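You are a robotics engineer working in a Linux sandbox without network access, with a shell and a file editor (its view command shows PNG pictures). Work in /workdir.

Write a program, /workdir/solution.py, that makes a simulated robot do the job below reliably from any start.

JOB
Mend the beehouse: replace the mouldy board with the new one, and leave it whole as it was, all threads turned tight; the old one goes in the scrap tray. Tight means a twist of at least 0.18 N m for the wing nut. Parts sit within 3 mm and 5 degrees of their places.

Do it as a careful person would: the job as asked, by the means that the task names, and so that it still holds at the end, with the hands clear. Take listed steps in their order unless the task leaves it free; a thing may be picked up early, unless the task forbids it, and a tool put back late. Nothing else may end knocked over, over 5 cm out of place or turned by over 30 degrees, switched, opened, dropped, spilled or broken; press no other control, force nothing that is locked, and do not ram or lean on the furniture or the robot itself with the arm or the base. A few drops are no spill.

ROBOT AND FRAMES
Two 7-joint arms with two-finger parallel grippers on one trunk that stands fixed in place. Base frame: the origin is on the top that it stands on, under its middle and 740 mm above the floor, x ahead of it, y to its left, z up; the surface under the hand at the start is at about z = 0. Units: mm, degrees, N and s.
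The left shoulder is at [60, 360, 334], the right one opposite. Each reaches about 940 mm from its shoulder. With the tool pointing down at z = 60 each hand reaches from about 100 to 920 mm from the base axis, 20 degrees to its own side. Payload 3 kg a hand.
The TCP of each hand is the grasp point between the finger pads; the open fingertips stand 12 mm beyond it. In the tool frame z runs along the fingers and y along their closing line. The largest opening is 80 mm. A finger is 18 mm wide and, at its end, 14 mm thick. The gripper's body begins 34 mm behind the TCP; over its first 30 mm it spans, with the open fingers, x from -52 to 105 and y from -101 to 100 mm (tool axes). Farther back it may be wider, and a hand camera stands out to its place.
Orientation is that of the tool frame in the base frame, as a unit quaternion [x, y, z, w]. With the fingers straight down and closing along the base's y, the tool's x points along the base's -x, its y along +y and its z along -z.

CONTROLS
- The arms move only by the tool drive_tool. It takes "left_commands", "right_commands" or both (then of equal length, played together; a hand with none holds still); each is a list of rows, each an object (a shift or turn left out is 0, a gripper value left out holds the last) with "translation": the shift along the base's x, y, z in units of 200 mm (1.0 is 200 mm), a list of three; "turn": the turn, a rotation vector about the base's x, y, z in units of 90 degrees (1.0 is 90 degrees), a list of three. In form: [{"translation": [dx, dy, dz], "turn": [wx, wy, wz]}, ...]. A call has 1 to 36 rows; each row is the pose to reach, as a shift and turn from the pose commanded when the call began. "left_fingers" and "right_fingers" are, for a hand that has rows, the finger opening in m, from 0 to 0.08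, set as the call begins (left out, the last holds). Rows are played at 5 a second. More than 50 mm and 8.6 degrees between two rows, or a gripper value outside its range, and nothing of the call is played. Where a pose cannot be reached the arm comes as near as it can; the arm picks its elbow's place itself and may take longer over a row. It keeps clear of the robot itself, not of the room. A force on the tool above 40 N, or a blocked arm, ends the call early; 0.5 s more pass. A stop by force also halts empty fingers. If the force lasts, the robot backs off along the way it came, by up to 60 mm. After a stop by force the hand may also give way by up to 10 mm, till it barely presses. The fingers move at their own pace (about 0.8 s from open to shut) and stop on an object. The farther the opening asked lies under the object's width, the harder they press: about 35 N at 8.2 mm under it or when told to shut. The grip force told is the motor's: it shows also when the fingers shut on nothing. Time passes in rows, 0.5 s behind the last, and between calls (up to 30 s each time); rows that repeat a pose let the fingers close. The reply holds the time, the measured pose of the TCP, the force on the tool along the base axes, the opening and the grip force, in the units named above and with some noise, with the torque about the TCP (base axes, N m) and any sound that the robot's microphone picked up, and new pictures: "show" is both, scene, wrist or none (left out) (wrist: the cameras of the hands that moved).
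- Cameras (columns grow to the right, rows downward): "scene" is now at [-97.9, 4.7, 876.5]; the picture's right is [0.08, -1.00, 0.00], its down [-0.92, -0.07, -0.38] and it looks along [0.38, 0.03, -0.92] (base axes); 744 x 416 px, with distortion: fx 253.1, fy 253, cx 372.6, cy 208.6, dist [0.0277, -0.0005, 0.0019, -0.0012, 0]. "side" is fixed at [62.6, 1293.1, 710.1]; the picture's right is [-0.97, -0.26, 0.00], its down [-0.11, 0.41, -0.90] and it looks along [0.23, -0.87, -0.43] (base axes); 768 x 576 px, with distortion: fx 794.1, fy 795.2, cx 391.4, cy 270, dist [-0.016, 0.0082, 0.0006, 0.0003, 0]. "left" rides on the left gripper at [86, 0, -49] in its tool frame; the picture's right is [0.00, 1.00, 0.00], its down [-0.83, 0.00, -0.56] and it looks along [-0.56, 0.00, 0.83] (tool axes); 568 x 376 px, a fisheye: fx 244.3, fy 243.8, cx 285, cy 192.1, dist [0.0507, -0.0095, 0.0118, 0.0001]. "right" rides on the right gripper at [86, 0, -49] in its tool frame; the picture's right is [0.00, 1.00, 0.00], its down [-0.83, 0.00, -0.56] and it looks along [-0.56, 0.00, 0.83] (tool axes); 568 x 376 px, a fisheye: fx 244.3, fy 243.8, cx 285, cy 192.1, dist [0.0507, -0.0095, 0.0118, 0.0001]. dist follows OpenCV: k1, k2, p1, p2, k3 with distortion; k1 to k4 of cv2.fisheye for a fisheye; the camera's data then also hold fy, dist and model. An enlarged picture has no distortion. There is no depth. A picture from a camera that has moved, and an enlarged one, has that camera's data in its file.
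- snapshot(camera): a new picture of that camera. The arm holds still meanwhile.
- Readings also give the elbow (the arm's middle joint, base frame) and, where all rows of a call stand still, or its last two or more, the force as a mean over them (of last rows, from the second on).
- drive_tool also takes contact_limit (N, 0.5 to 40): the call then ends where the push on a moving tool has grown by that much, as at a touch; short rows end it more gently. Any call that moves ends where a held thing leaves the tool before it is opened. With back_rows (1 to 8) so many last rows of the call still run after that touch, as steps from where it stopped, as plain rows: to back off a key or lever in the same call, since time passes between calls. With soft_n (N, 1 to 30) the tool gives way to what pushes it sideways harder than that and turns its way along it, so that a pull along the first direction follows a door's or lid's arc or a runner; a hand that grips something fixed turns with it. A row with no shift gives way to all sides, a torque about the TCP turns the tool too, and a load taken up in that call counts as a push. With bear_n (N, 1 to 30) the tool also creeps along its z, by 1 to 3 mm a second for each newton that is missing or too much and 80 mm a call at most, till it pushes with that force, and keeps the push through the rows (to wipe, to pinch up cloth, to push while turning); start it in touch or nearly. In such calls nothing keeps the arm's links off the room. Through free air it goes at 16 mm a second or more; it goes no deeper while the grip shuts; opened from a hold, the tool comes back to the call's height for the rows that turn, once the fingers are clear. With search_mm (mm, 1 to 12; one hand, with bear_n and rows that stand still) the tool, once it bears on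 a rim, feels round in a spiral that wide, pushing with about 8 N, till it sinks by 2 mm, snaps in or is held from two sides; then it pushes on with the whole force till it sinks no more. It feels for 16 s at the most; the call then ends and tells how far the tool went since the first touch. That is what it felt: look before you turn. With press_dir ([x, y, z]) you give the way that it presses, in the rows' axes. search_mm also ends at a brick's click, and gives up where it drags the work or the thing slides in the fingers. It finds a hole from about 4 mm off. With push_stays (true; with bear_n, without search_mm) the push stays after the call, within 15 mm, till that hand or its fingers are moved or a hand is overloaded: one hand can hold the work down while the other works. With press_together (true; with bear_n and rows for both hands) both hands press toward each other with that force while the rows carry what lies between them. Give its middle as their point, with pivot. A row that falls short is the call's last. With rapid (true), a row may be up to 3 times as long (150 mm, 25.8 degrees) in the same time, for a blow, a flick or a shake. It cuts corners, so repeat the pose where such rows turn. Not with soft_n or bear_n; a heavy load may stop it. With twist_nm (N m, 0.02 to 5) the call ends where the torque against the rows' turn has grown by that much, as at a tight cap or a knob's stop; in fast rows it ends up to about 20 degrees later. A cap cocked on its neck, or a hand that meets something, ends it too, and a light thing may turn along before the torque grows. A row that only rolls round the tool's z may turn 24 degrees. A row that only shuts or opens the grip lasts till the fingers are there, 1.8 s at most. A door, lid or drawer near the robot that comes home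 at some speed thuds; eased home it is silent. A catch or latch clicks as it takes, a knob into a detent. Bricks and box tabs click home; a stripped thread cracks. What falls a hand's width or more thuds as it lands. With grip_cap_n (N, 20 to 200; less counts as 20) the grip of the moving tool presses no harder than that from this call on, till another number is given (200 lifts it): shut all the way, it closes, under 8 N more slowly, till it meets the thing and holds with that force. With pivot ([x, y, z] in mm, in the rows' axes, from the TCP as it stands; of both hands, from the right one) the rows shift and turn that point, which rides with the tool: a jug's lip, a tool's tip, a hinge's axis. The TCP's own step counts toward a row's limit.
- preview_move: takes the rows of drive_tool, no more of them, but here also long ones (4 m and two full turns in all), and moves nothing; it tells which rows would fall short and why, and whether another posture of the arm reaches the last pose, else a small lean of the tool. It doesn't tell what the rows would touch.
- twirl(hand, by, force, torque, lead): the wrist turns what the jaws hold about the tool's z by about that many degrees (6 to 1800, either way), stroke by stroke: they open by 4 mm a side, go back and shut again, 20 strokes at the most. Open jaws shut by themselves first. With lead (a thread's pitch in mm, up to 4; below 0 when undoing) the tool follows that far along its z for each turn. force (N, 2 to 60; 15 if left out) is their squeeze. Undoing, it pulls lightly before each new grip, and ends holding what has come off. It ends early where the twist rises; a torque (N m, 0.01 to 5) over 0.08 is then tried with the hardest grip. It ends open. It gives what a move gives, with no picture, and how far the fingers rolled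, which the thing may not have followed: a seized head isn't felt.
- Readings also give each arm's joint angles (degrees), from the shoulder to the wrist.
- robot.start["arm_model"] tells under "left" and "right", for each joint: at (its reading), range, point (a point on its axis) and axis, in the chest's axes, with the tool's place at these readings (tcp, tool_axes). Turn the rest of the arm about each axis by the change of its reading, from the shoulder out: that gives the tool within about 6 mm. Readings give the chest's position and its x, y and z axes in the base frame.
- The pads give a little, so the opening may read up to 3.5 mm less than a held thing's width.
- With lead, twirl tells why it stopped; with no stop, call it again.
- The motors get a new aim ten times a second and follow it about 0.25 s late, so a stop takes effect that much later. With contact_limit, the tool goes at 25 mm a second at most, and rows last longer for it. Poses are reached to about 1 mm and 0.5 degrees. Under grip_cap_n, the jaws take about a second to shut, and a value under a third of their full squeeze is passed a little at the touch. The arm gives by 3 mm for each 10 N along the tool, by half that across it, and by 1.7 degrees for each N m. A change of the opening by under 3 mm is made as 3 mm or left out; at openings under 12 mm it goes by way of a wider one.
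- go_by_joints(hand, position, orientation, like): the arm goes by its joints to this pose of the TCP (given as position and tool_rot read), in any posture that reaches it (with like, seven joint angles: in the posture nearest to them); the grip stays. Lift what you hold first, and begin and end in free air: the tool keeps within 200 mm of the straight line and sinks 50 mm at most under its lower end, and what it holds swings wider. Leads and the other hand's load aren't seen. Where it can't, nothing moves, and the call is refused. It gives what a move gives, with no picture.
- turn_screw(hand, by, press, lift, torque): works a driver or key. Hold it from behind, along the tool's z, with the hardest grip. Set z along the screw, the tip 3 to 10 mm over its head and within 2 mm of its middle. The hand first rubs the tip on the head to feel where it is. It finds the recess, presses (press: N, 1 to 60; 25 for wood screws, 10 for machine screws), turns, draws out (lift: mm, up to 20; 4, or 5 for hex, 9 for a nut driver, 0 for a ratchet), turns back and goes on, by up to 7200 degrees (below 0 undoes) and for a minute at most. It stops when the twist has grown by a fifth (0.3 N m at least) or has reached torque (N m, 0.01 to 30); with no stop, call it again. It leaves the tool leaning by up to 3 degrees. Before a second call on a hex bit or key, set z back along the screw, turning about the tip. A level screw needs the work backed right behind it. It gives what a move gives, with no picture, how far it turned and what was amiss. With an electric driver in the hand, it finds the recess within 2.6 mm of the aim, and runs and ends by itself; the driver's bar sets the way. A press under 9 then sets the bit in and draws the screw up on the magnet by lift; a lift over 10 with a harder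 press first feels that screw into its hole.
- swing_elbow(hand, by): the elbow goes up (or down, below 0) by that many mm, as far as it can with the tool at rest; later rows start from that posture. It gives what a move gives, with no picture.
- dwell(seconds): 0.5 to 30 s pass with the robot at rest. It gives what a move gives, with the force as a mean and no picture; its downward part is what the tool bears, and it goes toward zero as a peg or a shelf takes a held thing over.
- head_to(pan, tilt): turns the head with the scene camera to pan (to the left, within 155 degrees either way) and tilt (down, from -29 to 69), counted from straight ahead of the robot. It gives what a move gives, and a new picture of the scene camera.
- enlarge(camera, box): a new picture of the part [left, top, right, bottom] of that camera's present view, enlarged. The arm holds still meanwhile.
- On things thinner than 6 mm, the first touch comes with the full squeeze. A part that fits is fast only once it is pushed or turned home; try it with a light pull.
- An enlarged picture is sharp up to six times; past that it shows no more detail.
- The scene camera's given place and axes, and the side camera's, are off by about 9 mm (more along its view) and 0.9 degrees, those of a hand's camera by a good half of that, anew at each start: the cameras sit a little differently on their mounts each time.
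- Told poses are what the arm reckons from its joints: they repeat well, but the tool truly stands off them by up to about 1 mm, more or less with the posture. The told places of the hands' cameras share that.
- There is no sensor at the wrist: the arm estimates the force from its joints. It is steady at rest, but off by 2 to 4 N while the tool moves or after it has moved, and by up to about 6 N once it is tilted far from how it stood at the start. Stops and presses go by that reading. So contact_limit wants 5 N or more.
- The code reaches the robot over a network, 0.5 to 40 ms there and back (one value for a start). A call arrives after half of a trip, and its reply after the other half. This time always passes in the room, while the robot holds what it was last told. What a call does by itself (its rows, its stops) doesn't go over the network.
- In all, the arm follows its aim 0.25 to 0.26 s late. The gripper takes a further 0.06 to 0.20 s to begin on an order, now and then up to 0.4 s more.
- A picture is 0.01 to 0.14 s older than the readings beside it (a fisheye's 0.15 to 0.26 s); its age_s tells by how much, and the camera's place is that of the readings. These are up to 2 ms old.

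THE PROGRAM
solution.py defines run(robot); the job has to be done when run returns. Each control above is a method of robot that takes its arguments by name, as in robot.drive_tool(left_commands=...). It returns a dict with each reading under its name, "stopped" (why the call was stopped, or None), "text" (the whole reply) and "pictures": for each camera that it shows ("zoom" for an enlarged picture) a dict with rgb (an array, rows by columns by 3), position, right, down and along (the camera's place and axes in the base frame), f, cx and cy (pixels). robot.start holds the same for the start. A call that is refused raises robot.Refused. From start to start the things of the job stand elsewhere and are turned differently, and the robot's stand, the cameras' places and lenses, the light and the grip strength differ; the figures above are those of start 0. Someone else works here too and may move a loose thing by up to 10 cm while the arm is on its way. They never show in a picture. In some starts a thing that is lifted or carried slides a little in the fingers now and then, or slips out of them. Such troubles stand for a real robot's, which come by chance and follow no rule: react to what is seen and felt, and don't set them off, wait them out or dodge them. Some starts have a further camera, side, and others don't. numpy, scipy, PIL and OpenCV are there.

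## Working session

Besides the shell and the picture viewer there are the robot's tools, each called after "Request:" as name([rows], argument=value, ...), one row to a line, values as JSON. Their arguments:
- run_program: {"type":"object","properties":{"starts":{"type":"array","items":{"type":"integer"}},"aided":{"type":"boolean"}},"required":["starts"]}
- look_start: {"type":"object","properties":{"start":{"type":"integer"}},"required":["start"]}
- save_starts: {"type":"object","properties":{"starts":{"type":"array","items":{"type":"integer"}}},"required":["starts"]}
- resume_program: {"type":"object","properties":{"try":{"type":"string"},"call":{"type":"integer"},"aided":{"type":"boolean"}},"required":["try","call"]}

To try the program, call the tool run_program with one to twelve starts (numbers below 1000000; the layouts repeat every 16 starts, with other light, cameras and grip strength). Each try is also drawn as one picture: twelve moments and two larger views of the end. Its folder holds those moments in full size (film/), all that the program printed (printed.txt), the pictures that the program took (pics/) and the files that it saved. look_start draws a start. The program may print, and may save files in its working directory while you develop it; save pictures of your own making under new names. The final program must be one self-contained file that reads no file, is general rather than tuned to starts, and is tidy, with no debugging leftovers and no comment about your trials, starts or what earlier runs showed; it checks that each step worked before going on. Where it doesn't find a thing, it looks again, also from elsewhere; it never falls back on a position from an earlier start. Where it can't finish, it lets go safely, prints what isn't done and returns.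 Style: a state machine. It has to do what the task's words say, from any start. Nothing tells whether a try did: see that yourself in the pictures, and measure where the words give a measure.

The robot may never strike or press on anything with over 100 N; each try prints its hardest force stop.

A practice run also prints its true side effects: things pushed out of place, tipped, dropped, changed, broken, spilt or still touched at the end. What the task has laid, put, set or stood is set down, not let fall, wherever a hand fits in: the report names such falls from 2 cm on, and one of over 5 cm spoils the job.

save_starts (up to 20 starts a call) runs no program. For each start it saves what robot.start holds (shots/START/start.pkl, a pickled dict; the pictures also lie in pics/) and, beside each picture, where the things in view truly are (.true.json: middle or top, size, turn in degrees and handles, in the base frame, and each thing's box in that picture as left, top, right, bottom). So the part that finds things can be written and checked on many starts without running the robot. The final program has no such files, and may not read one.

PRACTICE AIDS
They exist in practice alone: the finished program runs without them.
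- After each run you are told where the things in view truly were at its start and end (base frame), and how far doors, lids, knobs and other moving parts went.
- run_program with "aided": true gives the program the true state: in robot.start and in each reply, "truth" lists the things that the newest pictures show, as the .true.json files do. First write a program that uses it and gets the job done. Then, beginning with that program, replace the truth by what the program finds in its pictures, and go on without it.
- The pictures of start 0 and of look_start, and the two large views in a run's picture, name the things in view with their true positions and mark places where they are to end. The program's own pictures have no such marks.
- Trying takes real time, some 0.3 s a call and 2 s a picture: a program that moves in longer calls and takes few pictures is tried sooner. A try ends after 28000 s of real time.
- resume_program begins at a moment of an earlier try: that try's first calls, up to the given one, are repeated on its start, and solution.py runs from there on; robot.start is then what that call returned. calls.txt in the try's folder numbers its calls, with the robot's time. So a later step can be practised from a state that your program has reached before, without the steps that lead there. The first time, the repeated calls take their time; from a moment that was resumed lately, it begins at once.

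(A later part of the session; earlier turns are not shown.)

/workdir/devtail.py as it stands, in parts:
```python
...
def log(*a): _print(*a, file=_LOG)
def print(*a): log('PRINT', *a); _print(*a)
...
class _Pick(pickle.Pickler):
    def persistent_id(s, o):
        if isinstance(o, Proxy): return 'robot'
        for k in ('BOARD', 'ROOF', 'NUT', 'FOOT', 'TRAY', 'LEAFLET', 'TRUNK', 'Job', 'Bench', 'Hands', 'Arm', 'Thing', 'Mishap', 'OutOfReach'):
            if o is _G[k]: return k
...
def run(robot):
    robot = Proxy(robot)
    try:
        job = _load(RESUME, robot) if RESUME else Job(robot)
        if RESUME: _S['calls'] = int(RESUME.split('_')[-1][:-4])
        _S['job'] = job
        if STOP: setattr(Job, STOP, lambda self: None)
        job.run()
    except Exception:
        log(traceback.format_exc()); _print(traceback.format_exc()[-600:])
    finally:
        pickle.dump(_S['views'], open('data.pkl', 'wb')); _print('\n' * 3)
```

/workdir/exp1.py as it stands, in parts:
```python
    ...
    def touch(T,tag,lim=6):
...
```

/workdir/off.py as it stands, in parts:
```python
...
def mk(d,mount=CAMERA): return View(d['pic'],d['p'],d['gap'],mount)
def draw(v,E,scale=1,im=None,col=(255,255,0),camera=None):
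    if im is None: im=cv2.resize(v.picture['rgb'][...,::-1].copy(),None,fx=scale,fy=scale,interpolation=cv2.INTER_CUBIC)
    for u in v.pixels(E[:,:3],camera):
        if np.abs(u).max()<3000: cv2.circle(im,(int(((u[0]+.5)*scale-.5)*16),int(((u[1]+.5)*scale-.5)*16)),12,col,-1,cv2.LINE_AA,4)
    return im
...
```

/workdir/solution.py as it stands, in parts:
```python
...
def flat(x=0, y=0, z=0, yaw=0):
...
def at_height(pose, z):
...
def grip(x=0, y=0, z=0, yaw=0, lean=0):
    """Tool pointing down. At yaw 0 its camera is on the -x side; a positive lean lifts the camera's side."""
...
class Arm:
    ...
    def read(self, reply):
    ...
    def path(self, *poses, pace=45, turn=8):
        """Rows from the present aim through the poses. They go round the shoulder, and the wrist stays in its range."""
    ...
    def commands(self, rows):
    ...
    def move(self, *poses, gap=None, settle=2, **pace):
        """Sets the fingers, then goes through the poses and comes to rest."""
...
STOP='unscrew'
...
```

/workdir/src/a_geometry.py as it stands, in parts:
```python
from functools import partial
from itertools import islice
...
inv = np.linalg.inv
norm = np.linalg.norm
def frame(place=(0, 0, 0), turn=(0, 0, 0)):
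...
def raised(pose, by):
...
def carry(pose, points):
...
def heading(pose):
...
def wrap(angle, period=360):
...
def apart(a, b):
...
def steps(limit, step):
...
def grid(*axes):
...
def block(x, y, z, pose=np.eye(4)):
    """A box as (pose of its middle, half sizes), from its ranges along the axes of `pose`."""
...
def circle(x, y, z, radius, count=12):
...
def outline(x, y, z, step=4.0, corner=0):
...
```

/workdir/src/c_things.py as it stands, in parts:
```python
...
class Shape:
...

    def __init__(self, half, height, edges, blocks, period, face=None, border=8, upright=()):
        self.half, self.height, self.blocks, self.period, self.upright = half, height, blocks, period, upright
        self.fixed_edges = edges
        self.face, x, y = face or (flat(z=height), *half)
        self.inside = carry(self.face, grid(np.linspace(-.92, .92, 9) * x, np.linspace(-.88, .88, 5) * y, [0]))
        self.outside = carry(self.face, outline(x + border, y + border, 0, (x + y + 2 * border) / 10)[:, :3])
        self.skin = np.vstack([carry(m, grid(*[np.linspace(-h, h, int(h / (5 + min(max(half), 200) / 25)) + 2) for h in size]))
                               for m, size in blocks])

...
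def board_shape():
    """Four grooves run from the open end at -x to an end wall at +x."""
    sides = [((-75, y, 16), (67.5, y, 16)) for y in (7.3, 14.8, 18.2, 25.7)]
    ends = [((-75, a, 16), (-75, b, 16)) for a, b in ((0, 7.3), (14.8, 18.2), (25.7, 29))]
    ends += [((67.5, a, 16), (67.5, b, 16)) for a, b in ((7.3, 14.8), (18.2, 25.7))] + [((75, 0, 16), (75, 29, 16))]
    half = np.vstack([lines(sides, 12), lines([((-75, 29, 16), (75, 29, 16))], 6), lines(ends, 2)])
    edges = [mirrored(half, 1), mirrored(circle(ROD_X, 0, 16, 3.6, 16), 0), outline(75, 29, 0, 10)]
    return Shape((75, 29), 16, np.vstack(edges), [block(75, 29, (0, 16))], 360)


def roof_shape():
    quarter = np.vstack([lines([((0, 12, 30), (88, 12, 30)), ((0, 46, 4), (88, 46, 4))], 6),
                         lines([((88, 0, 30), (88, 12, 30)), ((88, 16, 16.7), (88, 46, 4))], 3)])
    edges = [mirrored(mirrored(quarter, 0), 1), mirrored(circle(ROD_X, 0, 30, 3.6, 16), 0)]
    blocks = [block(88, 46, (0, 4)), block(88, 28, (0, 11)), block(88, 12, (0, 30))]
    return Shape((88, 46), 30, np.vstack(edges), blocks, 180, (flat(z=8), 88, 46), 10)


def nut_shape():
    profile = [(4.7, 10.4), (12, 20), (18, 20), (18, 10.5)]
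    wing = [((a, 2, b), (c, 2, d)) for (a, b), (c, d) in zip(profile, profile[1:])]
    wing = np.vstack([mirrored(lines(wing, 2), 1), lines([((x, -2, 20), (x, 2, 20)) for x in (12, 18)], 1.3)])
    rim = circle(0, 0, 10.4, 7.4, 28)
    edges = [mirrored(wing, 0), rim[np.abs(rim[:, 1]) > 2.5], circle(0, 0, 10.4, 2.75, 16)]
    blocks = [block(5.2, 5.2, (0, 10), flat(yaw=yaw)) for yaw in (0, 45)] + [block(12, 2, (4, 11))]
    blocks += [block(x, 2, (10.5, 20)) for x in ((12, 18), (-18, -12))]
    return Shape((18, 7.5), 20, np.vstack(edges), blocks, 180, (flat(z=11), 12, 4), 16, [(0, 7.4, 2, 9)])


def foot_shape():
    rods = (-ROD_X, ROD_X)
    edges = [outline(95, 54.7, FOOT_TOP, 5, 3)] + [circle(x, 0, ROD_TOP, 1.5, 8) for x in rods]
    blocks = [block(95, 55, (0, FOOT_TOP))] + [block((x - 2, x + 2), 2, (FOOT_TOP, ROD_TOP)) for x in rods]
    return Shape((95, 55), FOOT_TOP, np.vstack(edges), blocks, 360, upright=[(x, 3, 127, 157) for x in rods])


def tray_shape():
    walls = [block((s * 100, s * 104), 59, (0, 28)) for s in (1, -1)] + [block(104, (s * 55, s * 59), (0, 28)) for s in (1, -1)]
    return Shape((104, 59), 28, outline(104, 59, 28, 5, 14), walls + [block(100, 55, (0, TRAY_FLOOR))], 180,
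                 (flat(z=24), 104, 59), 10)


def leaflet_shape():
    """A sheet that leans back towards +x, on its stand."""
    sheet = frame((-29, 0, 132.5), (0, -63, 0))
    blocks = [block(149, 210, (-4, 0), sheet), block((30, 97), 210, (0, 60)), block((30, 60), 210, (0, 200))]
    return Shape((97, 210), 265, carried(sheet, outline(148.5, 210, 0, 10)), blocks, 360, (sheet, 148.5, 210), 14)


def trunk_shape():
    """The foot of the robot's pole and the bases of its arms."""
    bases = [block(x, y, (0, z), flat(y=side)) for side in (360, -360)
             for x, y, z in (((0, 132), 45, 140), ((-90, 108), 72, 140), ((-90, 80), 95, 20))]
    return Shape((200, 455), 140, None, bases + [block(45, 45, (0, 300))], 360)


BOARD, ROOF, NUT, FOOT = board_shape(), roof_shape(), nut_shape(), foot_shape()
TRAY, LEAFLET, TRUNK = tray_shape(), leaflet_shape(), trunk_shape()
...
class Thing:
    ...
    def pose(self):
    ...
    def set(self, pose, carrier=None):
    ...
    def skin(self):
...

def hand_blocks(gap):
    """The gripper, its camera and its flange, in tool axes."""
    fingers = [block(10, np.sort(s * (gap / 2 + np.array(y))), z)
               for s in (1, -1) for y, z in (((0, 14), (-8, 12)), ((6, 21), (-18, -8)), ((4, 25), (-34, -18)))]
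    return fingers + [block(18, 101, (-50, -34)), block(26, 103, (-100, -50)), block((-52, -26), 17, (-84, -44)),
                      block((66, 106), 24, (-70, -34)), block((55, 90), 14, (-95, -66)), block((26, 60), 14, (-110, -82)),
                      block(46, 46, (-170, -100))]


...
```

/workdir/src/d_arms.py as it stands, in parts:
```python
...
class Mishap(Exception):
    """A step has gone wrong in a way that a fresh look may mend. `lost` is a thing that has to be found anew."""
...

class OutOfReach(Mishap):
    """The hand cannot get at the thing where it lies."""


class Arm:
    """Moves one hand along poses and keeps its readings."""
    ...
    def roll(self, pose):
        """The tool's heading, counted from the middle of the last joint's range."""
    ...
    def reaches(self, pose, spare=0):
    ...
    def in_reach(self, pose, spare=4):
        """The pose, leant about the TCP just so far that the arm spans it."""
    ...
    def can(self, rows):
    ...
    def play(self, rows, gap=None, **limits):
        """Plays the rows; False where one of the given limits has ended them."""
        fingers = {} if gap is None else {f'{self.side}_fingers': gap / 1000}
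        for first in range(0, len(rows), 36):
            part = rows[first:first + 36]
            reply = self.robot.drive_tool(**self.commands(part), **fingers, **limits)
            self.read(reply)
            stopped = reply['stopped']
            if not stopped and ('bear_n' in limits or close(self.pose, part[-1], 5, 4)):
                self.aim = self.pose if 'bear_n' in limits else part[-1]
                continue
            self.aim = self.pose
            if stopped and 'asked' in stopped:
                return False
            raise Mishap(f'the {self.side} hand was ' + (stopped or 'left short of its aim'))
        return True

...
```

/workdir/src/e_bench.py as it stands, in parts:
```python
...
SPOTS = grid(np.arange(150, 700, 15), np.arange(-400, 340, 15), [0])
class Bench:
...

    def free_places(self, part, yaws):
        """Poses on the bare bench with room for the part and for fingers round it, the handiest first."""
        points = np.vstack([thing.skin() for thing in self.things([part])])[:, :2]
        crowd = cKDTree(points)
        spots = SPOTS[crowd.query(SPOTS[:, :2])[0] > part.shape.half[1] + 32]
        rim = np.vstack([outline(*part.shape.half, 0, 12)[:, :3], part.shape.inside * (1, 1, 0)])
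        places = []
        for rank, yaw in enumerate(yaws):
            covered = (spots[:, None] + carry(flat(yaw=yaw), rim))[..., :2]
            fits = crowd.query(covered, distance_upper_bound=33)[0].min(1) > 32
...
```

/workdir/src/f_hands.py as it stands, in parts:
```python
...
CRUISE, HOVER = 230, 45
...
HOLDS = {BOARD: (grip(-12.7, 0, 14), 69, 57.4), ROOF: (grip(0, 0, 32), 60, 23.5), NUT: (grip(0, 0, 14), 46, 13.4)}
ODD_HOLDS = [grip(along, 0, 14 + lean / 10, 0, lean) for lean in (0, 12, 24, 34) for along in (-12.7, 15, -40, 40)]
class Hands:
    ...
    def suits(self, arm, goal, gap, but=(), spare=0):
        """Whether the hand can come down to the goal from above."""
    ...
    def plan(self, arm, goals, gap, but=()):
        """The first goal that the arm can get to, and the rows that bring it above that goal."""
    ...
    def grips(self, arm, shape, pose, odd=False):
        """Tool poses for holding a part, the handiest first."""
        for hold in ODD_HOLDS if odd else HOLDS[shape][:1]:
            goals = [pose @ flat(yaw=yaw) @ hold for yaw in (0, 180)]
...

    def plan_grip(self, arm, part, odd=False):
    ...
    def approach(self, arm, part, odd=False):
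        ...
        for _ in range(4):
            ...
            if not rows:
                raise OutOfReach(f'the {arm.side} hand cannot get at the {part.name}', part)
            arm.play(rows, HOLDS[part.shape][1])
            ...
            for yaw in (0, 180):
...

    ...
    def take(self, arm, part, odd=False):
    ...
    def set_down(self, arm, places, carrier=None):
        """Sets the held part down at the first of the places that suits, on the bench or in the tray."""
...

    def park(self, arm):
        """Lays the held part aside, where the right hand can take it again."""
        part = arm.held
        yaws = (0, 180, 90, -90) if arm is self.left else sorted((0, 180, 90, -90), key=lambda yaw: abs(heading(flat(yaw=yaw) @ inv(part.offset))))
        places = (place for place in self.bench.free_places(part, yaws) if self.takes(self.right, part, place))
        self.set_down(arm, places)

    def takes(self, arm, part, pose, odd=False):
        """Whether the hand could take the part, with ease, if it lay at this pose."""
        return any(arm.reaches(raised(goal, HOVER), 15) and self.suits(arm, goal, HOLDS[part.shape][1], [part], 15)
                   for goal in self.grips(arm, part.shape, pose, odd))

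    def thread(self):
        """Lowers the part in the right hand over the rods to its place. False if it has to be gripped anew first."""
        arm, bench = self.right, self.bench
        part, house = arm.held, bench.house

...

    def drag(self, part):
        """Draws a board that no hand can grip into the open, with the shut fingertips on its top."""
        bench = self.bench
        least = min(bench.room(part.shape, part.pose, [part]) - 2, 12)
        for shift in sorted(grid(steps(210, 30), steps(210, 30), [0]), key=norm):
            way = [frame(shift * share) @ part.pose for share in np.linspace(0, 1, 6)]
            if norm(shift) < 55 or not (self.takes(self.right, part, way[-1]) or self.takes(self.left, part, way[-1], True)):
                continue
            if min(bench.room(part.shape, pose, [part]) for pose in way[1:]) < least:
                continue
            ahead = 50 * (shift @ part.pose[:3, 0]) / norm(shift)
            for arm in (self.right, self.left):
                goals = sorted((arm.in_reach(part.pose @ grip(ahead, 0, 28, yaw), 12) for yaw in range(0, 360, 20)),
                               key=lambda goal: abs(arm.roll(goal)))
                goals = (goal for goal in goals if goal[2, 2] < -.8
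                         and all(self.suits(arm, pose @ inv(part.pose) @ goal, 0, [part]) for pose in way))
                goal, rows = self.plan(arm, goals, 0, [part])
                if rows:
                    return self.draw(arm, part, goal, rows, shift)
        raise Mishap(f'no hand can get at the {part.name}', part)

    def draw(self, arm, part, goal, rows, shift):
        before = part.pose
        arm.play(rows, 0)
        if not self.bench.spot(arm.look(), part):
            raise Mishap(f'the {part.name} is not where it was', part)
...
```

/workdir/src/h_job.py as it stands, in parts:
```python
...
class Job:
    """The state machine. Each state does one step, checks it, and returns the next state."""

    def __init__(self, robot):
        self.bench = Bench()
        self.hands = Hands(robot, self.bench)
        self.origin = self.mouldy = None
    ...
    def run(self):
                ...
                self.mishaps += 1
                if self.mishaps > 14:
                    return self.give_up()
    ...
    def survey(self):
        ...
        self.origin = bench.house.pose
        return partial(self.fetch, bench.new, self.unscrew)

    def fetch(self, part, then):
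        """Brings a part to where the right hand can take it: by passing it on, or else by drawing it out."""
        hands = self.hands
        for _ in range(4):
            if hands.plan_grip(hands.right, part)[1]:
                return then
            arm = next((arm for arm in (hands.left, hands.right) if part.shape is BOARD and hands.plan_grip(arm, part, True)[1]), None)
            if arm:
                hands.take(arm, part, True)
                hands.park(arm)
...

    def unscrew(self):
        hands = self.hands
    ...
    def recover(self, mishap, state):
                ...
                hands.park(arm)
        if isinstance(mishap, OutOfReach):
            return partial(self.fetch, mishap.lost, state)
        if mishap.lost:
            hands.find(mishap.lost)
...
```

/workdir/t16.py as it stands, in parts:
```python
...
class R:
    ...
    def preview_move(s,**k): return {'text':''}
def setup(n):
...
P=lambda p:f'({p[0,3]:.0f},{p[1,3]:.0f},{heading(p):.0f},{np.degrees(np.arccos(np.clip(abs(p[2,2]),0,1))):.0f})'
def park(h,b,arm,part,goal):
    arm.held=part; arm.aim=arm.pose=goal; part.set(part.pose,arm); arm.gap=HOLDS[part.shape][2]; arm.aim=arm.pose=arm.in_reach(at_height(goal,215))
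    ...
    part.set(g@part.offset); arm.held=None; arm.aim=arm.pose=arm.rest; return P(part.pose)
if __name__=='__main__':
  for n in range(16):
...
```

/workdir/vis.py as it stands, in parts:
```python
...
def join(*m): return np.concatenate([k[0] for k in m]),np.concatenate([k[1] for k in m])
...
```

View /workdir/runs/013_start9/film.png

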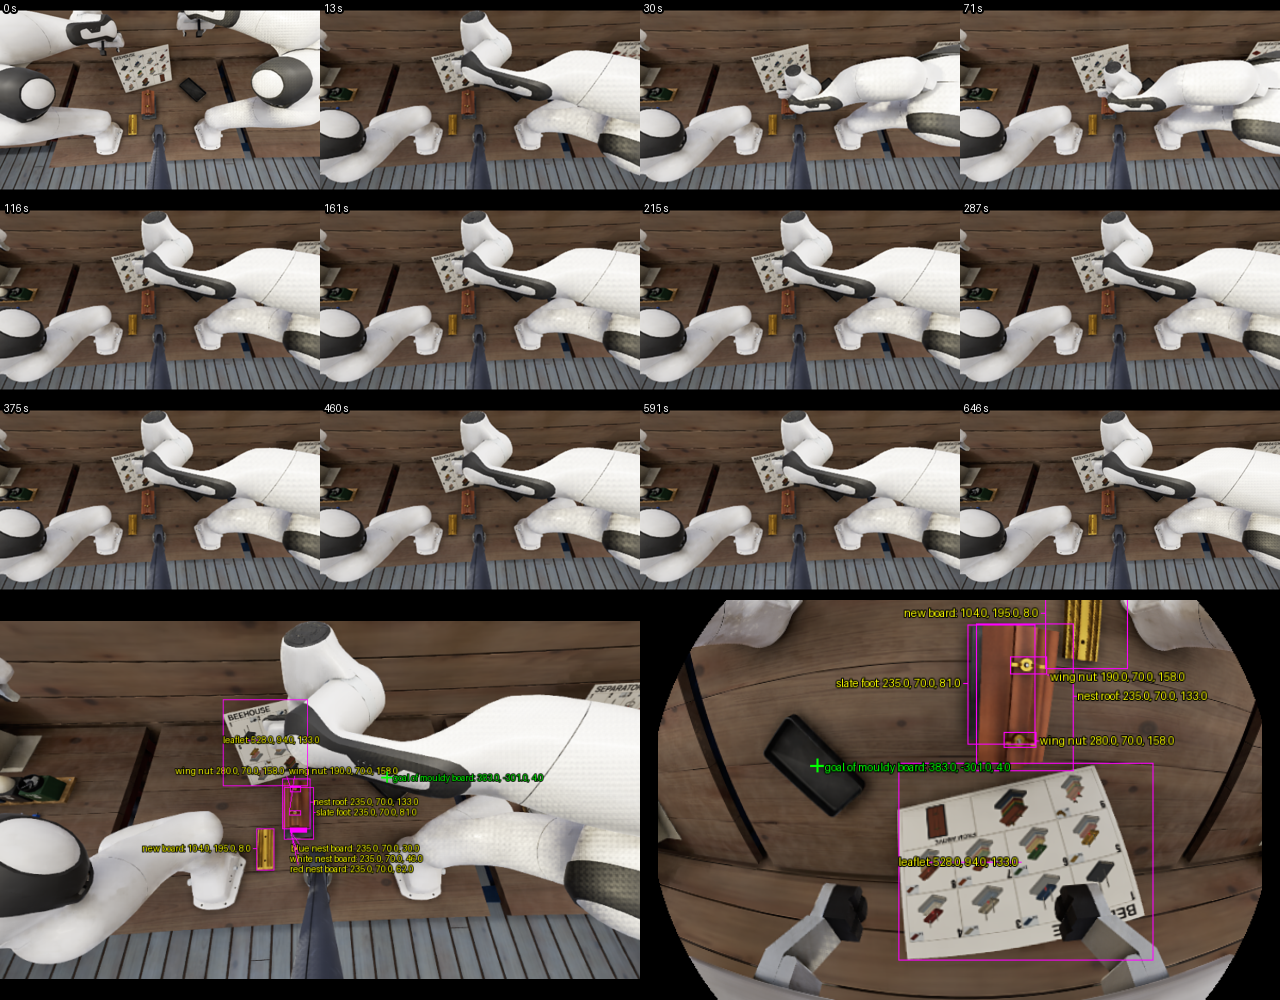

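```bash
cd /workdir && cat > build.py <<'E'
import glob,sys
src='\n\n'.join(open(f).read() for f in sorted(glob.glob('/workdir/src/[a-h]_*.py')))
a=dict(x.split('=') for x in sys.argv[1:] if '=' in x)
if 'final' not in sys.argv: src+=f"\nRESUME={a.get('resume')!r}\nSTOP={a.get('stop')!r}\nLIMIT={a.get('limit',3)}\n"+open('/workdir/devtail.py').read()
if 'exp' in a: src+=open(a['exp']).read()
open('/workdir/solution.py','w').write(src); compile(src,'solution.py','exec'); print(src.count('\n'),'lines')
E
python - <<'E'
s=open('/workdir/devtail.py').read()
s=s.replace("        if STOP: setattr","        Job.PATIENCE = LIMIT\n        if STOP: setattr")
open('/workdir/devtail.py','w').write(s)
s=open('/workdir/src/h_job.py').read()
s=s.replace("if self.mishaps > 14:","if self.mishaps > self.PATIENCE:").replace('''next state."""

    def __init__''','''next state."""

    PATIENCE = 14

    def __init__''')
open('/workdir/src/h_job.py','w').write(s)
E
cat > x1.py <<'E'

def run(robot):
    J = Job(robot); h = J.hands; R, L = h.right, h.left
    L.move(L.rest); R.move(grip(260, 0, 400)); R.move(grip(260, 60, 300))
    res = {}
    def test(tag):
        o = robot.dwell(seconds=.5); log(tag, o['left_joint angles'], o['left_elbow'], o['right_joint angles'])
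        for yaw in (0, 90, 180, -45):
            log(' yaw', yaw)
            for x in (340, 280, 220, 160, 110):
                s = ''
                for y in (140, 195, 250, 305, 360, 415):
                    if x < 200 and y > 260 or x > 260 and y < 240: s += '   .  '; continue
                    g = grip(x, y, 20, yaw)
                    t = robot.preview_move(**R.commands(R.path(at_height(g, 200), g, pace=60, turn=15)))['text']
                    res[tag, yaw, x, y] = t
                    s += '  ok  ' if 'fall short' not in t else ' ' + ('A' if 'other arm' in t else 'B' if 'body' in t else 'R') + ('+' if 'another posture' in t else '-') + t.split('row ')[1].split(',')[0].split(' ')[0].rjust(2) + ' '
                log('  ', x, s)
    test('A')
    for tag, yaw, r, like in (('B', 90, 560, [90, 10, 0, 80, 0, 90, 0]), ('C', 55, 560, [55, 10, 0, 80, 0, 90, 0]), ('D', 125, 560, [125, 10, 0, 80, 0, 90, 0])):
        p = flat(60, 360, 0, yaw) @ grip(r, 0, 520)
        try:
            o = robot.go_by_joints(hand='left', position=p[:3, 3].tolist(), orientation=Rotation.from_matrix(p[:3, :3]).as_quat().tolist(), like=like)
            robot.snapshot(camera='scene')
        except Exception as e:
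            log(tag, 'refused', e); continue
        test(tag)
    pickle.dump(res, open('res.pkl', 'wb'))
E
python build.py exp=x1.py
```

```text
1450 lines
```

Request:
run_program(starts=[9], aided=true)

```text
start 9: the program ran to its end; ended at 23 s after 251 calls; force stops 0; side effects: none; picture: runs/014_start9/film.png
truly, at the start (base frame, mm): blue nest board middle [235.0, 70.0, 30.0], turned -90.0 degrees; white nest board middle [235.0, 70.0, 46.0], turned -90.0 degrees; red nest board middle [235.0, 70.0, 62.0], turned -90.0 degrees; new board middle [104.0, 195.0, 8.0], turned 92.0 degrees; green nest board middle [235.0, 70.0, 94.0], turned -90.0 degrees; orange nest board middle [235.0, 70.0, 110.0], turned -90.0 degrees; nest roof middle [235.0, 70.0, 133.0], turned -90.0 degrees; wing nut middle [190.0, 70.0, 158.0], turned -90.0 degrees; wing nut middle [280.0, 70.0, 158.0], turned -90.0 degrees; mouldy board middle [235.0, 70.0, 78.0], turned -90.0 degrees; scrap tray top [383.0, -301.0, 4.0], turned -52.0 degrees; leaflet middle [528.0, 94.0, 133.0], turned -74.0 degrees; scrap tray middle [383.0, -301.0, 14.0], turned -52.0 degrees
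truly, at the end (base frame, mm): blue nest board middle [235.0, 70.0, 30.0], turned -90.0 degrees; white nest board middle [235.0, 70.0, 46.0], turned -90.0 degrees; red nest board middle [235.0, 70.0, 62.0], turned -90.0 degrees; new board middle [104.0, 195.0, 8.0], turned 92.0 degrees; green nest board middle [235.0, 70.0, 94.0], turned -90.0 degrees; orange nest board middle [235.0, 70.0, 110.0], turned -90.0 degrees; nest roof middle [235.0, 70.0, 133.0], turned -90.0 degrees; wing nut middle [190.0, 70.0, 158.0], turned -90.0 degrees; wing nut middle [280.0, 70.0, 158.0], turned -90.0 degrees; mouldy board middle [235.0, 70.0, 78.0], turned -90.0 degrees; scrap tray top [383.0, -301.0, 4.0], turned -52.0 degrees; slate foot middle [235.0, 70.0, 81.0], turned -90.0 degrees; leaflet middle [528.0, 94.0, 133.0], turned -74.0 degrees
```

```bash
cd /workdir; cat runs/014_start9/log.txt
```

```text
A [-12.9, -38.1, -21.9, 118.7, -13.4, 97.2, -32.0] [-77.8, 359.8, 629.9] [25.1, -15.2, 38.2, 136.8, 11.3, 55.8, 55.8]
 yaw 0
   340    .     .    ok    ok    ok   R- 7 
   280    .     .    ok    ok    ok   A- 8 
   220   ok    ok    ok   A- 6  A- 6  A- 6 
   160   ok    ok   A- 5    .     .     .  
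   110  A+ 4  A- 4  A- 4    .     .     .  
 yaw 90
   340    .     .    ok    ok    ok   R- 7 
   280    .     .    ok    ok    ok   R-10 
   220   ok    ok   A+ 6  A- 6  A- 7  A- 6 
   160   ok    ok   A- 4    .     .     .  
   110   ok   A+ 4  A- 4    .     .     .  
 yaw 180
   340    .     .    ok    ok    ok   R-12 
   280    .     .    ok    ok    ok   R-15 
   220   ok    ok    ok    ok   A+12  A-11 
   160   ok   A+12  A-11    .     .     .  
   110  A+12  A-11  A-10    .     .     .  
 yaw -45
   340    .     .    ok    ok    ok   R- 7 
   280    .     .    ok   A+ 6  A+ 7  A- 8 
   220   ok    ok   A- 4  A- 5  A- 5  A- 6 
   160   ok   B- 6  A- 4    .     .     .  
   110  B+ 5  A- 3  A- 3    .     .     .  
B [23.8, -53.2, -68.2, 85.5, -52.5, 110.2, 33.6] [-124.1, 525.0, 548.0] [25.1, -15.2, 38.2, 136.8, 11.3, 55.8, 55.8]
 yaw 0
   340    .     .    ok    ok    ok   R- 7 
   280    .     .    ok    ok    ok   A- 8 
   220   ok    ok    ok   A- 7  A- 6  A- 6 
   160   ok    ok   B- 7    .     .     .  
   110   ok   B- 6  A- 5    .     .     .  
 yaw 90
   340    .     .    ok    ok    ok   R- 7 
   280    .     .    ok    ok    ok   A- 8 
   220   ok    ok    ok   B- 9  A- 7  A- 6 
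   160   ok    ok   A- 6    .     .     .  
   110   ok    ok   A- 5    .     .     .  
 yaw 180
   340    .     .    ok    ok    ok   R-12 
   280    .     .    ok    ok    ok   A-13 
   220   ok    ok    ok    ok    ok   A-12 
   160   ok    ok   B-14    .     .     .  
   110   ok   A-12  A-12    .     .     .  
 yaw -45
   340    .     .    ok    ok    ok   R- 7 
   280    .     .    ok    ok    ok   A- 8 
   220   ok    ok   B- 6  A- 6  A- 6  A- 6 
   160   ok   B- 6  A- 6    .     .     .  
   110  B+ 5  B- 6  A- 4    .     .     .  
C [-2.6, 1.3, -53.2, 89.9, 1.2, 89.3, -0.8] [114.0, 428.9, 649.1] [25.1, -15.2, 38.2, 136.8, 11.3, 55.8, 55.8]
 yaw 0
   340    .     .    ok    ok    ok   R- 7 
   280    .     .    ok    ok    ok   A- 8 
   220   ok    ok    ok   A- 5  A- 6  A- 6 
   160   ok    ok   A- 5    .     .     .  
   110  A+ 4  A- 4  A- 4    .     .     .  
 yaw 90
   340    .     .    ok    ok    ok   R- 7 
   280    .     .    ok    ok    ok   A- 8 
   220   ok    ok   A+ 6  A- 6  A- 6  A- 6 
   160   ok    ok   A- 4    .     .     .  
   110   ok   A+ 5  A- 4    .     .     .  
 yaw 180
   340    .     .    ok    ok    ok   R-12 
   280    .     .    ok    ok    ok   A-13 
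   220   ok    ok    ok    ok   A+12  A-11 
   160   ok   A+12  A-11    .     .     .  
   110  A+12  A-11  A-10    .     .     .  
 yaw -45
   340    .     .    ok    ok    ok   R- 7 
   280    .     .    ok   A+ 6  A+ 6  A- 7 
   220   ok    ok   A- 4  A- 5  A- 5  A- 6 
   160   ok   B- 6  A- 4    .     .     .  
   110  B+ 5  A- 4  A- 3    .     .     .  
D refused it found no way there; nothing moved
```

```bash
cd /workdir
python - <<'E'
import re
def sub(f,a,b):
    s=open(f).read(); assert s.count(a)==1,(f,a,s.count(a)); open(f,'w').write(s.replace(a,b))
e='src/e_bench.py'
s=open(e).read()
i=s.index('    def free_places')
s=s[:i]+'''    def free_places(self, part, arms, avoid=()):
        """Poses on the bare bench with room for the part and for fingers round it, the handiest first."""
        things = self.things([part])
        points = np.vstack([thing.skin() for thing in things] + [carry(thing.pose, thing.shape.claim) for thing in things])
        crowd, tall, spots = cKDTree(points[:, :2]), cKDTree(points[points[:, 2] > 40, :2]), SPOTS[:, :2]
        room, headroom = crowd.query(spots)[0], tall.query(spots)[0]
        usable = (room > part.shape.half[1] + 10) & (headroom > 60)
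        for arm in arms:
            usable &= np.abs(norm(spots - arm.shoulder[:2], axis=1) - 525) < 250
        cost = norm(spots - self.house.pose[:2, 3], axis=1) * (.2 if part.shape is NUT else 1) + 2 * room
        cost += 4 * np.maximum(125 - headroom, 0)
        for thing in avoid:
            cost += 4 * np.maximum(300 - norm(spots - thing.pose[:2, 3], axis=1), 0)
        places = []
        for yaw in range(0, 360, 30):
            covered = spots[usable, None] + carry(flat(yaw=yaw), part.shape.claim)[:, :2]
            fits = crowd.query(covered, distance_upper_bound=13)[0].min(1) > 12
            bare = self.bare[cKDTree(spots).query(covered[fits])[1]].mean(1)
            turn = abs(wrap(heading(flat(yaw=yaw) @ inv(part.offset)) - heading(part.carrier.aim)))
            costs = cost[usable][fits] + 1000 * np.maximum(.9 - bare, 0) + turn / 4
            places += [(c, *spot, 0, yaw) for c, spot in zip(costs, spots[usable][fits])]
        return (flat(*place[1:]) for place in sorted(places))
'''
open(e,'w').write(s)
c='src/c_things.py'
sub(c,"period, face=None, border=8, upright=()):\n        self.half, self.height, self.blocks, self.period, self.upright = half, height, blocks, period, upright",
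 "face=None, border=8, upright=(), fingers=0):\n        self.half, self.height, self.blocks, self.upright = half, height, blocks, upright")
sub(c,"        self.skin = np.vstack(","""        self.claim = np.vstack([outline(*half, 0, 12)[:, :3], self.inside[::2] * (1, 1, 0),
                                grid(steps(20, 10), (-fingers, fingers), [0])])
        self.skin = np.vstack(""")
sub(c,"[block(75, 29, (0, 16))], 360)","[block(75, 29, (0, 16))], fingers=48)")
sub(c,"blocks, 180, (flat(z=8)","blocks, (flat(z=8)")
sub(c,"blocks, 180, (flat(z=11), 12, 4), 16, [(0, 7.4, 2, 9)])","blocks, (flat(z=11), 12, 4), 16, [(0, 7.4, 2, 9)], 36)")
sub(c,"blocks, 360, upright","blocks, upright")
sub(c,"TRAY_FLOOR))], 180,\n","TRAY_FLOOR))],\n")
sub(c,"blocks, 360, (sheet","blocks, (sheet")
sub(c,"(0, 300))], 360)","(0, 300))])")
sub(c,"def hand_blocks(gap):","@cache\ndef hand_blocks(gap):")
sub('src/a_geometry.py',"import partial","import cache, partial")
f='src/f_hands.py'
s=open(f).read()
i=s.index('    def park('); j=s.index('    def thread(')
s=s[:i]+'''    def park(self, arm):
        """Lays the held part aside, where the right hand can take it again, and not in the way of the new board."""
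        part, new = arm.held, self.bench.new
        stuck = new.carrier is None and not self.takes(self.right, new, new.pose)
        places = self.bench.free_places(part, {arm, self.right}, [new] * stuck)
        self.set_down(arm, (place for place in places if self.takes(self.right, part, place)))

    def takes(self, arm, part, pose, odd=False):
        """Whether the hand could take the part, with ease, if it lay at this pose."""
        other = self.left if arm is self.right else self.right
        return any(apart(goal, frame(other.shoulder)) > 225 and arm.reaches(raised(goal, HOVER), 15)
                   and self.suits(arm, goal, HOLDS[part.shape][1], [part], 15)
                   for goal in self.grips(arm, part.shape, pose, odd))

'''+s[j:]
open(f,'w').write(s)
E
cat > t17.py <<'E'
from t16 import *
import sys
def sim(n,seed=None,nb=2):
    t=time.time(); J,b,h=setup(n); s=f'{n}: '
    if seed is not None:
        r=np.random.default_rng(seed*16+n); p=b.tray.pose
        for _ in range(50):
            q=frame((*r.uniform(-70,70,2),0))@p
            if b.room(TRAY,q,[b.tray])>15: b.tray.set(q); break
    g,rows=h.plan_grip(h.right,b.new)
    if rows and h.takes(h.right,b.new,b.new.pose): s+='direct'
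    else:
        for arm in(h.left,h.right):
            g,rows=h.plan_grip(arm,b.new,True)
            if rows: s+=f'{arm.side}->'+park(h,b,arm,b.new,g); break
        else: s+='stuck'
    for part in b.nuts+[b.roof]+b.boards[::-1][:nb]:
        if part.shape is NUT: part.offset=part.offset@flat(yaw=90)
        g,rows=h.plan_grip(h.right,part)
        s+=' '+(park(h,b,h.right,part,g) if rows else 'NOGRIP')
    bad=[p.name for p in b.nuts+[b.roof]+b.boards[::-1][:nb] if p.offset is not None and not h.takes(h.right,p,p.pose)]
    return J,b,h,s+f' {bad or ""} {time.time()-t:.1f}'
if __name__=='__main__':
    ims=[]
    for n in range(16):
        J,b,h,s=sim(n,eval(sys.argv[1]),int(sys.argv[2])); print(s.replace(',0)',')'))
        im=np.zeros((330,240,3),np.uint8)
        for i,t in enumerate(b.things()):
            for x,y,z in t.skin(): cv2.circle(im,(int((x+50)/3.5),int((620-y)/3.5)),1,(0,255,255) if t is b.new else (0,0,255) if t.shape is NUT else (0,200,0) if t.shape is BOARD else (200,200,200),-1)
        cv2.putText(im,str(n),(200,20),0,.6,(255,255,255)); ims.append(im)
    cv2.imwrite('v/park.png',np.vstack([np.hstack(ims[:8]),np.hstack(ims[8:])]))
E
python t17.py None 3
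```

```text
0: left->(375,-10,120) (405,-115,90) (375,-160,60) (390,320,-0) (390,-250,30) (525,-250,-60) (435,-355,-0) ['far wing nut'] 6.1
1: direct (285,-10,60) (360,5,60) (450,-190,60) (570,-205,60) (360,-325,-60) (525,-340,-0)  7.0
2: direct (255,-55,90) (420,305,120) (375,-55,90) (375,-220,30) (435,-310,30) (495,-400,30)  5.0
3: direct (180,-55,90) (345,-55,90) (360,275,30) (450,-85,30) (510,-175,30) (420,-280,-0)  4.4
4: left->(300,-55,-0) (405,-100,120) (405,-160,90) (285,290,90) (465,-235,30) (360,-340,-0) (525,-325,30)  5.0
5: left->(375,335,180) (390,-130,120) (345,-175,90) (405,-250,30) (525,-310,30) (360,-400,-30) (660,-310,-60) ['near wing nut'] 4.1
6: direct (180,-55,90) (255,-70,150) (510,-250,-60) (315,-130,60) (645,-250,-60) (480,-400,-0) ['near wing nut'] 4.1
7: left->(270,-10,90) (180,-70,90) (270,-115,90) (390,5,90) (285,335,60) (495,-265,30) (405,-370,-0)  4.3
8: left->(270,-10,90) (330,-85,150) (360,5,30) (330,320,-0) (405,-220,90) (360,-355,-60) (495,-310,30) ['board 5'] 4.5
9: stuck (390,-175,120) (345,-145,120) (555,-250,-60) (345,-40,60) (375,335,-0) (525,-400,-0)  4.8
10: left->(300,-85,180) (405,-115,150) (465,-115,150) (285,290,90) (405,275,60) (555,-130,30) (555,-250,-0) ['far wing nut'] 5.2
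11: left->(285,35,-60) (180,35,90) (180,-40,90) (405,50,90) (480,-130,-60) (600,-130,-60) (480,-265,30)  6.9
12: left->(285,35,120) (180,35,90) (180,-40,90) (405,50,90) (405,-115,-0) (345,-235,-0) (525,-190,-0)  5.8
13: left->(390,-25,-30) (180,-55,90) (345,-250,90) (285,290,90) (405,260,60) (525,-145,60) (435,-295,30)  4.7
14: left->(270,5,90) (180,65,90) (360,-100,60) (435,-160,60) (555,-175,60) (390,-310,-30) (675,-160,90) ['far wing nut'] 5.6
15: left->(390,290,60) (180,-55,90) (315,-55,120) (390,-280,-0) (285,335,60) (615,-175,90) (570,-310,-0)  4.9
```

View /workdir/v/park.png

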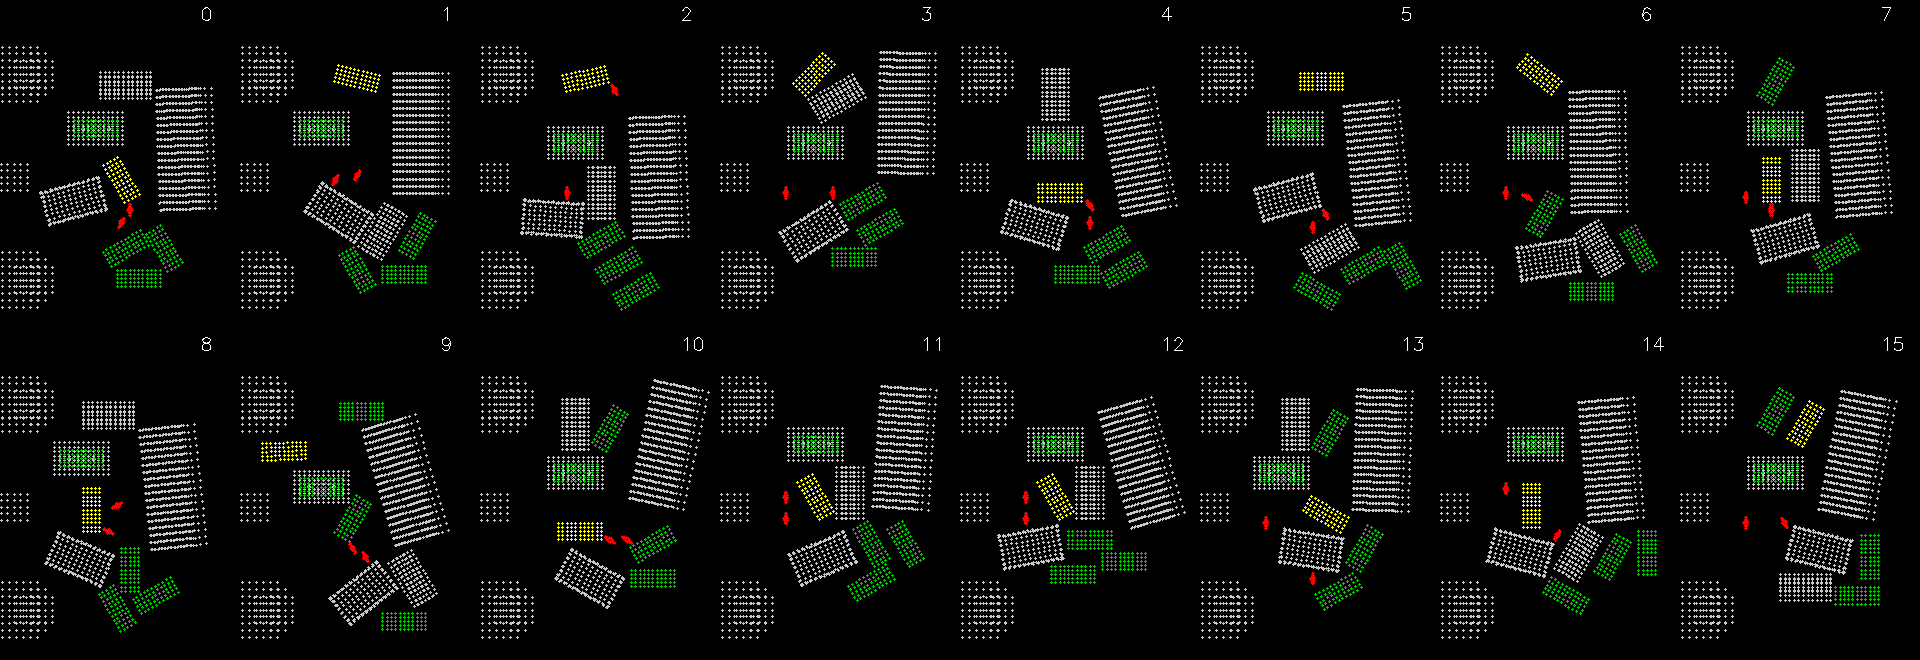

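```bash
cd /workdir && cat > sub.py <<'E'
def sub(f,a,b):
    f=f if '/' in f or f.endswith('.py') else __import__('glob').glob(f'/workdir/src/{f}_*.py')[0]
    s=open(f).read(); assert s.count(a)==1,(f,a,s.count(a)); open(f,'w').write(s.replace(a,b))
def between(f,a,b,new):
    f=f if '/' in f or f.endswith('.py') else __import__('glob').glob(f'/workdir/src/{f}_*.py')[0]
    s=open(f).read(); i=s.index(a); j=s.index(b,i+1) if b else len(s); open(f,'w').write(s[:i]+new+s[j:])
E
python - <<'E'
from sub import *
sub('e',"            fits = crowd.query(covered, distance_upper_bound=13)[0].min(1) > 12\n","            margin = crowd.query(covered, distance_upper_bound=30)[0].min(1, initial=30)\n            fits = margin > 13\n")
sub('e',"costs = cost[usable][fits] + 1000 * np.maximum(.9 - bare, 0) + turn / 4","costs = (cost[usable] - 20 * margin)[fits] + 1000 * np.maximum(.9 - bare, 0) + turn / 4")
between('h',"        return partial(self.fetch, bench.new","    def unscrew",'''        return self.fetch

    def fetch(self):
        """Lays the new board within easy reach of the right hand, if either hand can grip it as yet."""
        self.hands.pass_on(self.bench.new)
        return self.unscrew

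''')
sub('h',"""        hands = self.hands
        hands.take(hands.right, part)
        if not hands.thread():""","""        hands = self.hands
        for _ in range(4):
            if hands.pass_on(part):
                break
            hands.drag(part)
        hands.take(hands.right, part)
        if not hands.thread():""")
sub('h',"""        if isinstance(mishap, OutOfReach):
            return partial(self.fetch, mishap.lost, state)
""","")
sub('d','''class OutOfReach(Mishap):
    """The hand cannot get at the thing where it lies."""


''','')
sub('f',"raise OutOfReach(","raise Mishap(")
sub('f',"    def thread(self):",'''    def pass_on(self, part):
        """Where the right hand can't hold a part as it should, takes it anyhow and lays it anew. True if it now can."""
        if self.plan_grip(self.right, part)[1]:
            return True
        for arm in (self.left, self.right):
            if self.plan_grip(arm, part, True)[1]:
                self.take(arm, part, True)
                self.park(arm)
                return True
        return False

    def thread(self):''')
sub('f',"for hold in ODD_HOLDS if odd else HOLDS[shape][:1]:","for hold in ODD_HOLDS if odd and shape is BOARD else HOLDS[shape][:1]:")
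between('f',"    def drag(","    def draw(",'''    def drag(self, part):
        """Draws a part that no hand can grip into the open, with the shut fingertips on its top."""
        bench, top = self.bench, part.shape.height + 12
        least = min(bench.room(part.shape, part.pose, [part]) - 2, 12)
        touches = [(arm, arm.in_reach(part.pose @ grip(*np.multiply(part.shape.half, spot), top, yaw), 12))
                   for arm in (self.right, self.left) for yaw in range(0, 360, 20)
                   for spot in ((.7, 0), (-.7, 0), (.7, .5), (.7, -.5), (-.7, .5), (-.7, -.5))]
        touches = [(arm, goal) for arm, goal in touches if goal[2, 2] < -.8 and self.suits(arm, goal, 0, [part])]
        touches.sort(key=lambda touch: -touch[1][2, 2].round(1) * -1000 + abs(touch[0].roll(touch[1])))
        for shift in sorted(grid(steps(210, 30), steps(210, 30), [0]), key=norm):
            way = [frame(shift * share) for share in np.linspace(.2, 1, 5)]
            end = way[-1] @ part.pose
            if norm(shift) < 55 or min(bench.room(part.shape, step @ part.pose, [part]) for step in way) < least:
                continue
            if not (self.takes(self.right, part, end) or self.takes(self.left, part, end, True)):
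                continue
            for arm in (self.right, self.left):
                goals = (goal for hand, goal in touches if hand is arm and shift @ (goal - part.pose)[:3, 3] > 0
                         and all(self.suits(arm, step @ goal, 0, [part]) for step in way))
                goal, rows = self.plan(arm, goals, 0, [part])
                if rows and arm.can(rows + [goal] + [step @ goal for step in way]):
                    return self.draw(arm, part, goal, rows, shift)
        raise Mishap(f'no hand can get at the {part.name}', part)

''')
sub('f',"key=lambda touch: -touch[1][2, 2].round(1) * -1000 + abs(touch[0].roll(touch[1]))","key=lambda touch: (touch[1][2, 2].round(1), abs(touch[0].roll(touch[1])))")
sub('devtail.py',", 'OutOfReach'","")
E
sed -i 's/if rows and h.takes(h.right,b.new,b.new.pose)/if rows/' t17.py
cat >> t17.py <<'E'
    J,b,h,s=sim(9,None,2); b.boards[3].set(at_height(b.tray.pose,4),b.tray)
    h.draw=lambda arm,part,goal,rows,shift:f'drag {arm.side} {P(goal)} {shift}'
    t=time.time(); print(h.drag(b.new),time.time()-t)
E
python t17.py None 2
```

```text
0: direct (360,-25,30) (405,-100,120) (420,-205,30) (540,-280,30) (360,-370,-0)  5.1
1: direct (345,-25,60) (360,-280,90) (495,-175,90) (390,65,-0) (630,-190,-60)  4.3
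2: direct (345,-55,60) (375,-145,90) (360,-280,30) (480,-355,30) (450,275,-0)  3.6
3: direct (285,-55,120) (360,305,150) (420,-55,120) (495,-205,30) (630,-115,-30)  4.3
4: left->(330,-55,-0) (405,-145,120) (375,-235,90) (285,305,90) (495,-250,60) (360,-340,-30)  4.1
5: left->(375,335,180) (330,-175,90) (360,-250,90) (465,-310,60) (600,-325,60) (690,-400,60)  3.6
6: direct (255,-55,0) (285,-145,90) (525,-250,90) (660,-235,60) (630,-400,-0)  3.4
7: left->(285,-10,90) (390,-85,90) (390,5,0) (345,335,-0) (510,-280,30) (375,-370,-30)  3.5
8: left->(285,-10,90) (360,-100,150) (390,-220,150) (330,335,-0) (375,-340,-0) (525,-280,-30)  3.7
9: stuck (390,-160,120) (330,-115,120) (570,-250,-60) (330,335,30) (480,-400,30)  3.2
10: left->(315,-70,180) (435,-130,120) (495,-175,120) (285,305,90) (420,275,60) (600,-130,-60)  4.4
11: left->(285,5,90) (390,50,60) (465,-130,30) (585,-130,-60) (465,-265,30) (660,-280,30)  4.6
12: left->(315,20,0) (405,-55,120) (375,-145,90) (480,-205,60) (615,-220,60) (375,-340,-30)  4.9
13: direct (375,-40,90) (480,-235,150) (570,-145,-60) (345,-295,-0) (525,-340,-0)  3.9
14: left->(285,5,90) (360,-265,150) (405,-190,60) (525,-175,-60) (660,-160,120) (435,-340,30)  4.4
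15: left->(390,290,60) (300,-55,150) (285,305,150) (375,-295,-0) (615,-205,60) (570,-355,-30)  3.3
drag right (156,211,122,0) [150.  30.   0.] 2.5151138305664062
```

```bash
cd /workdir && python build.py limit=1
```

```text
1439 lines
```

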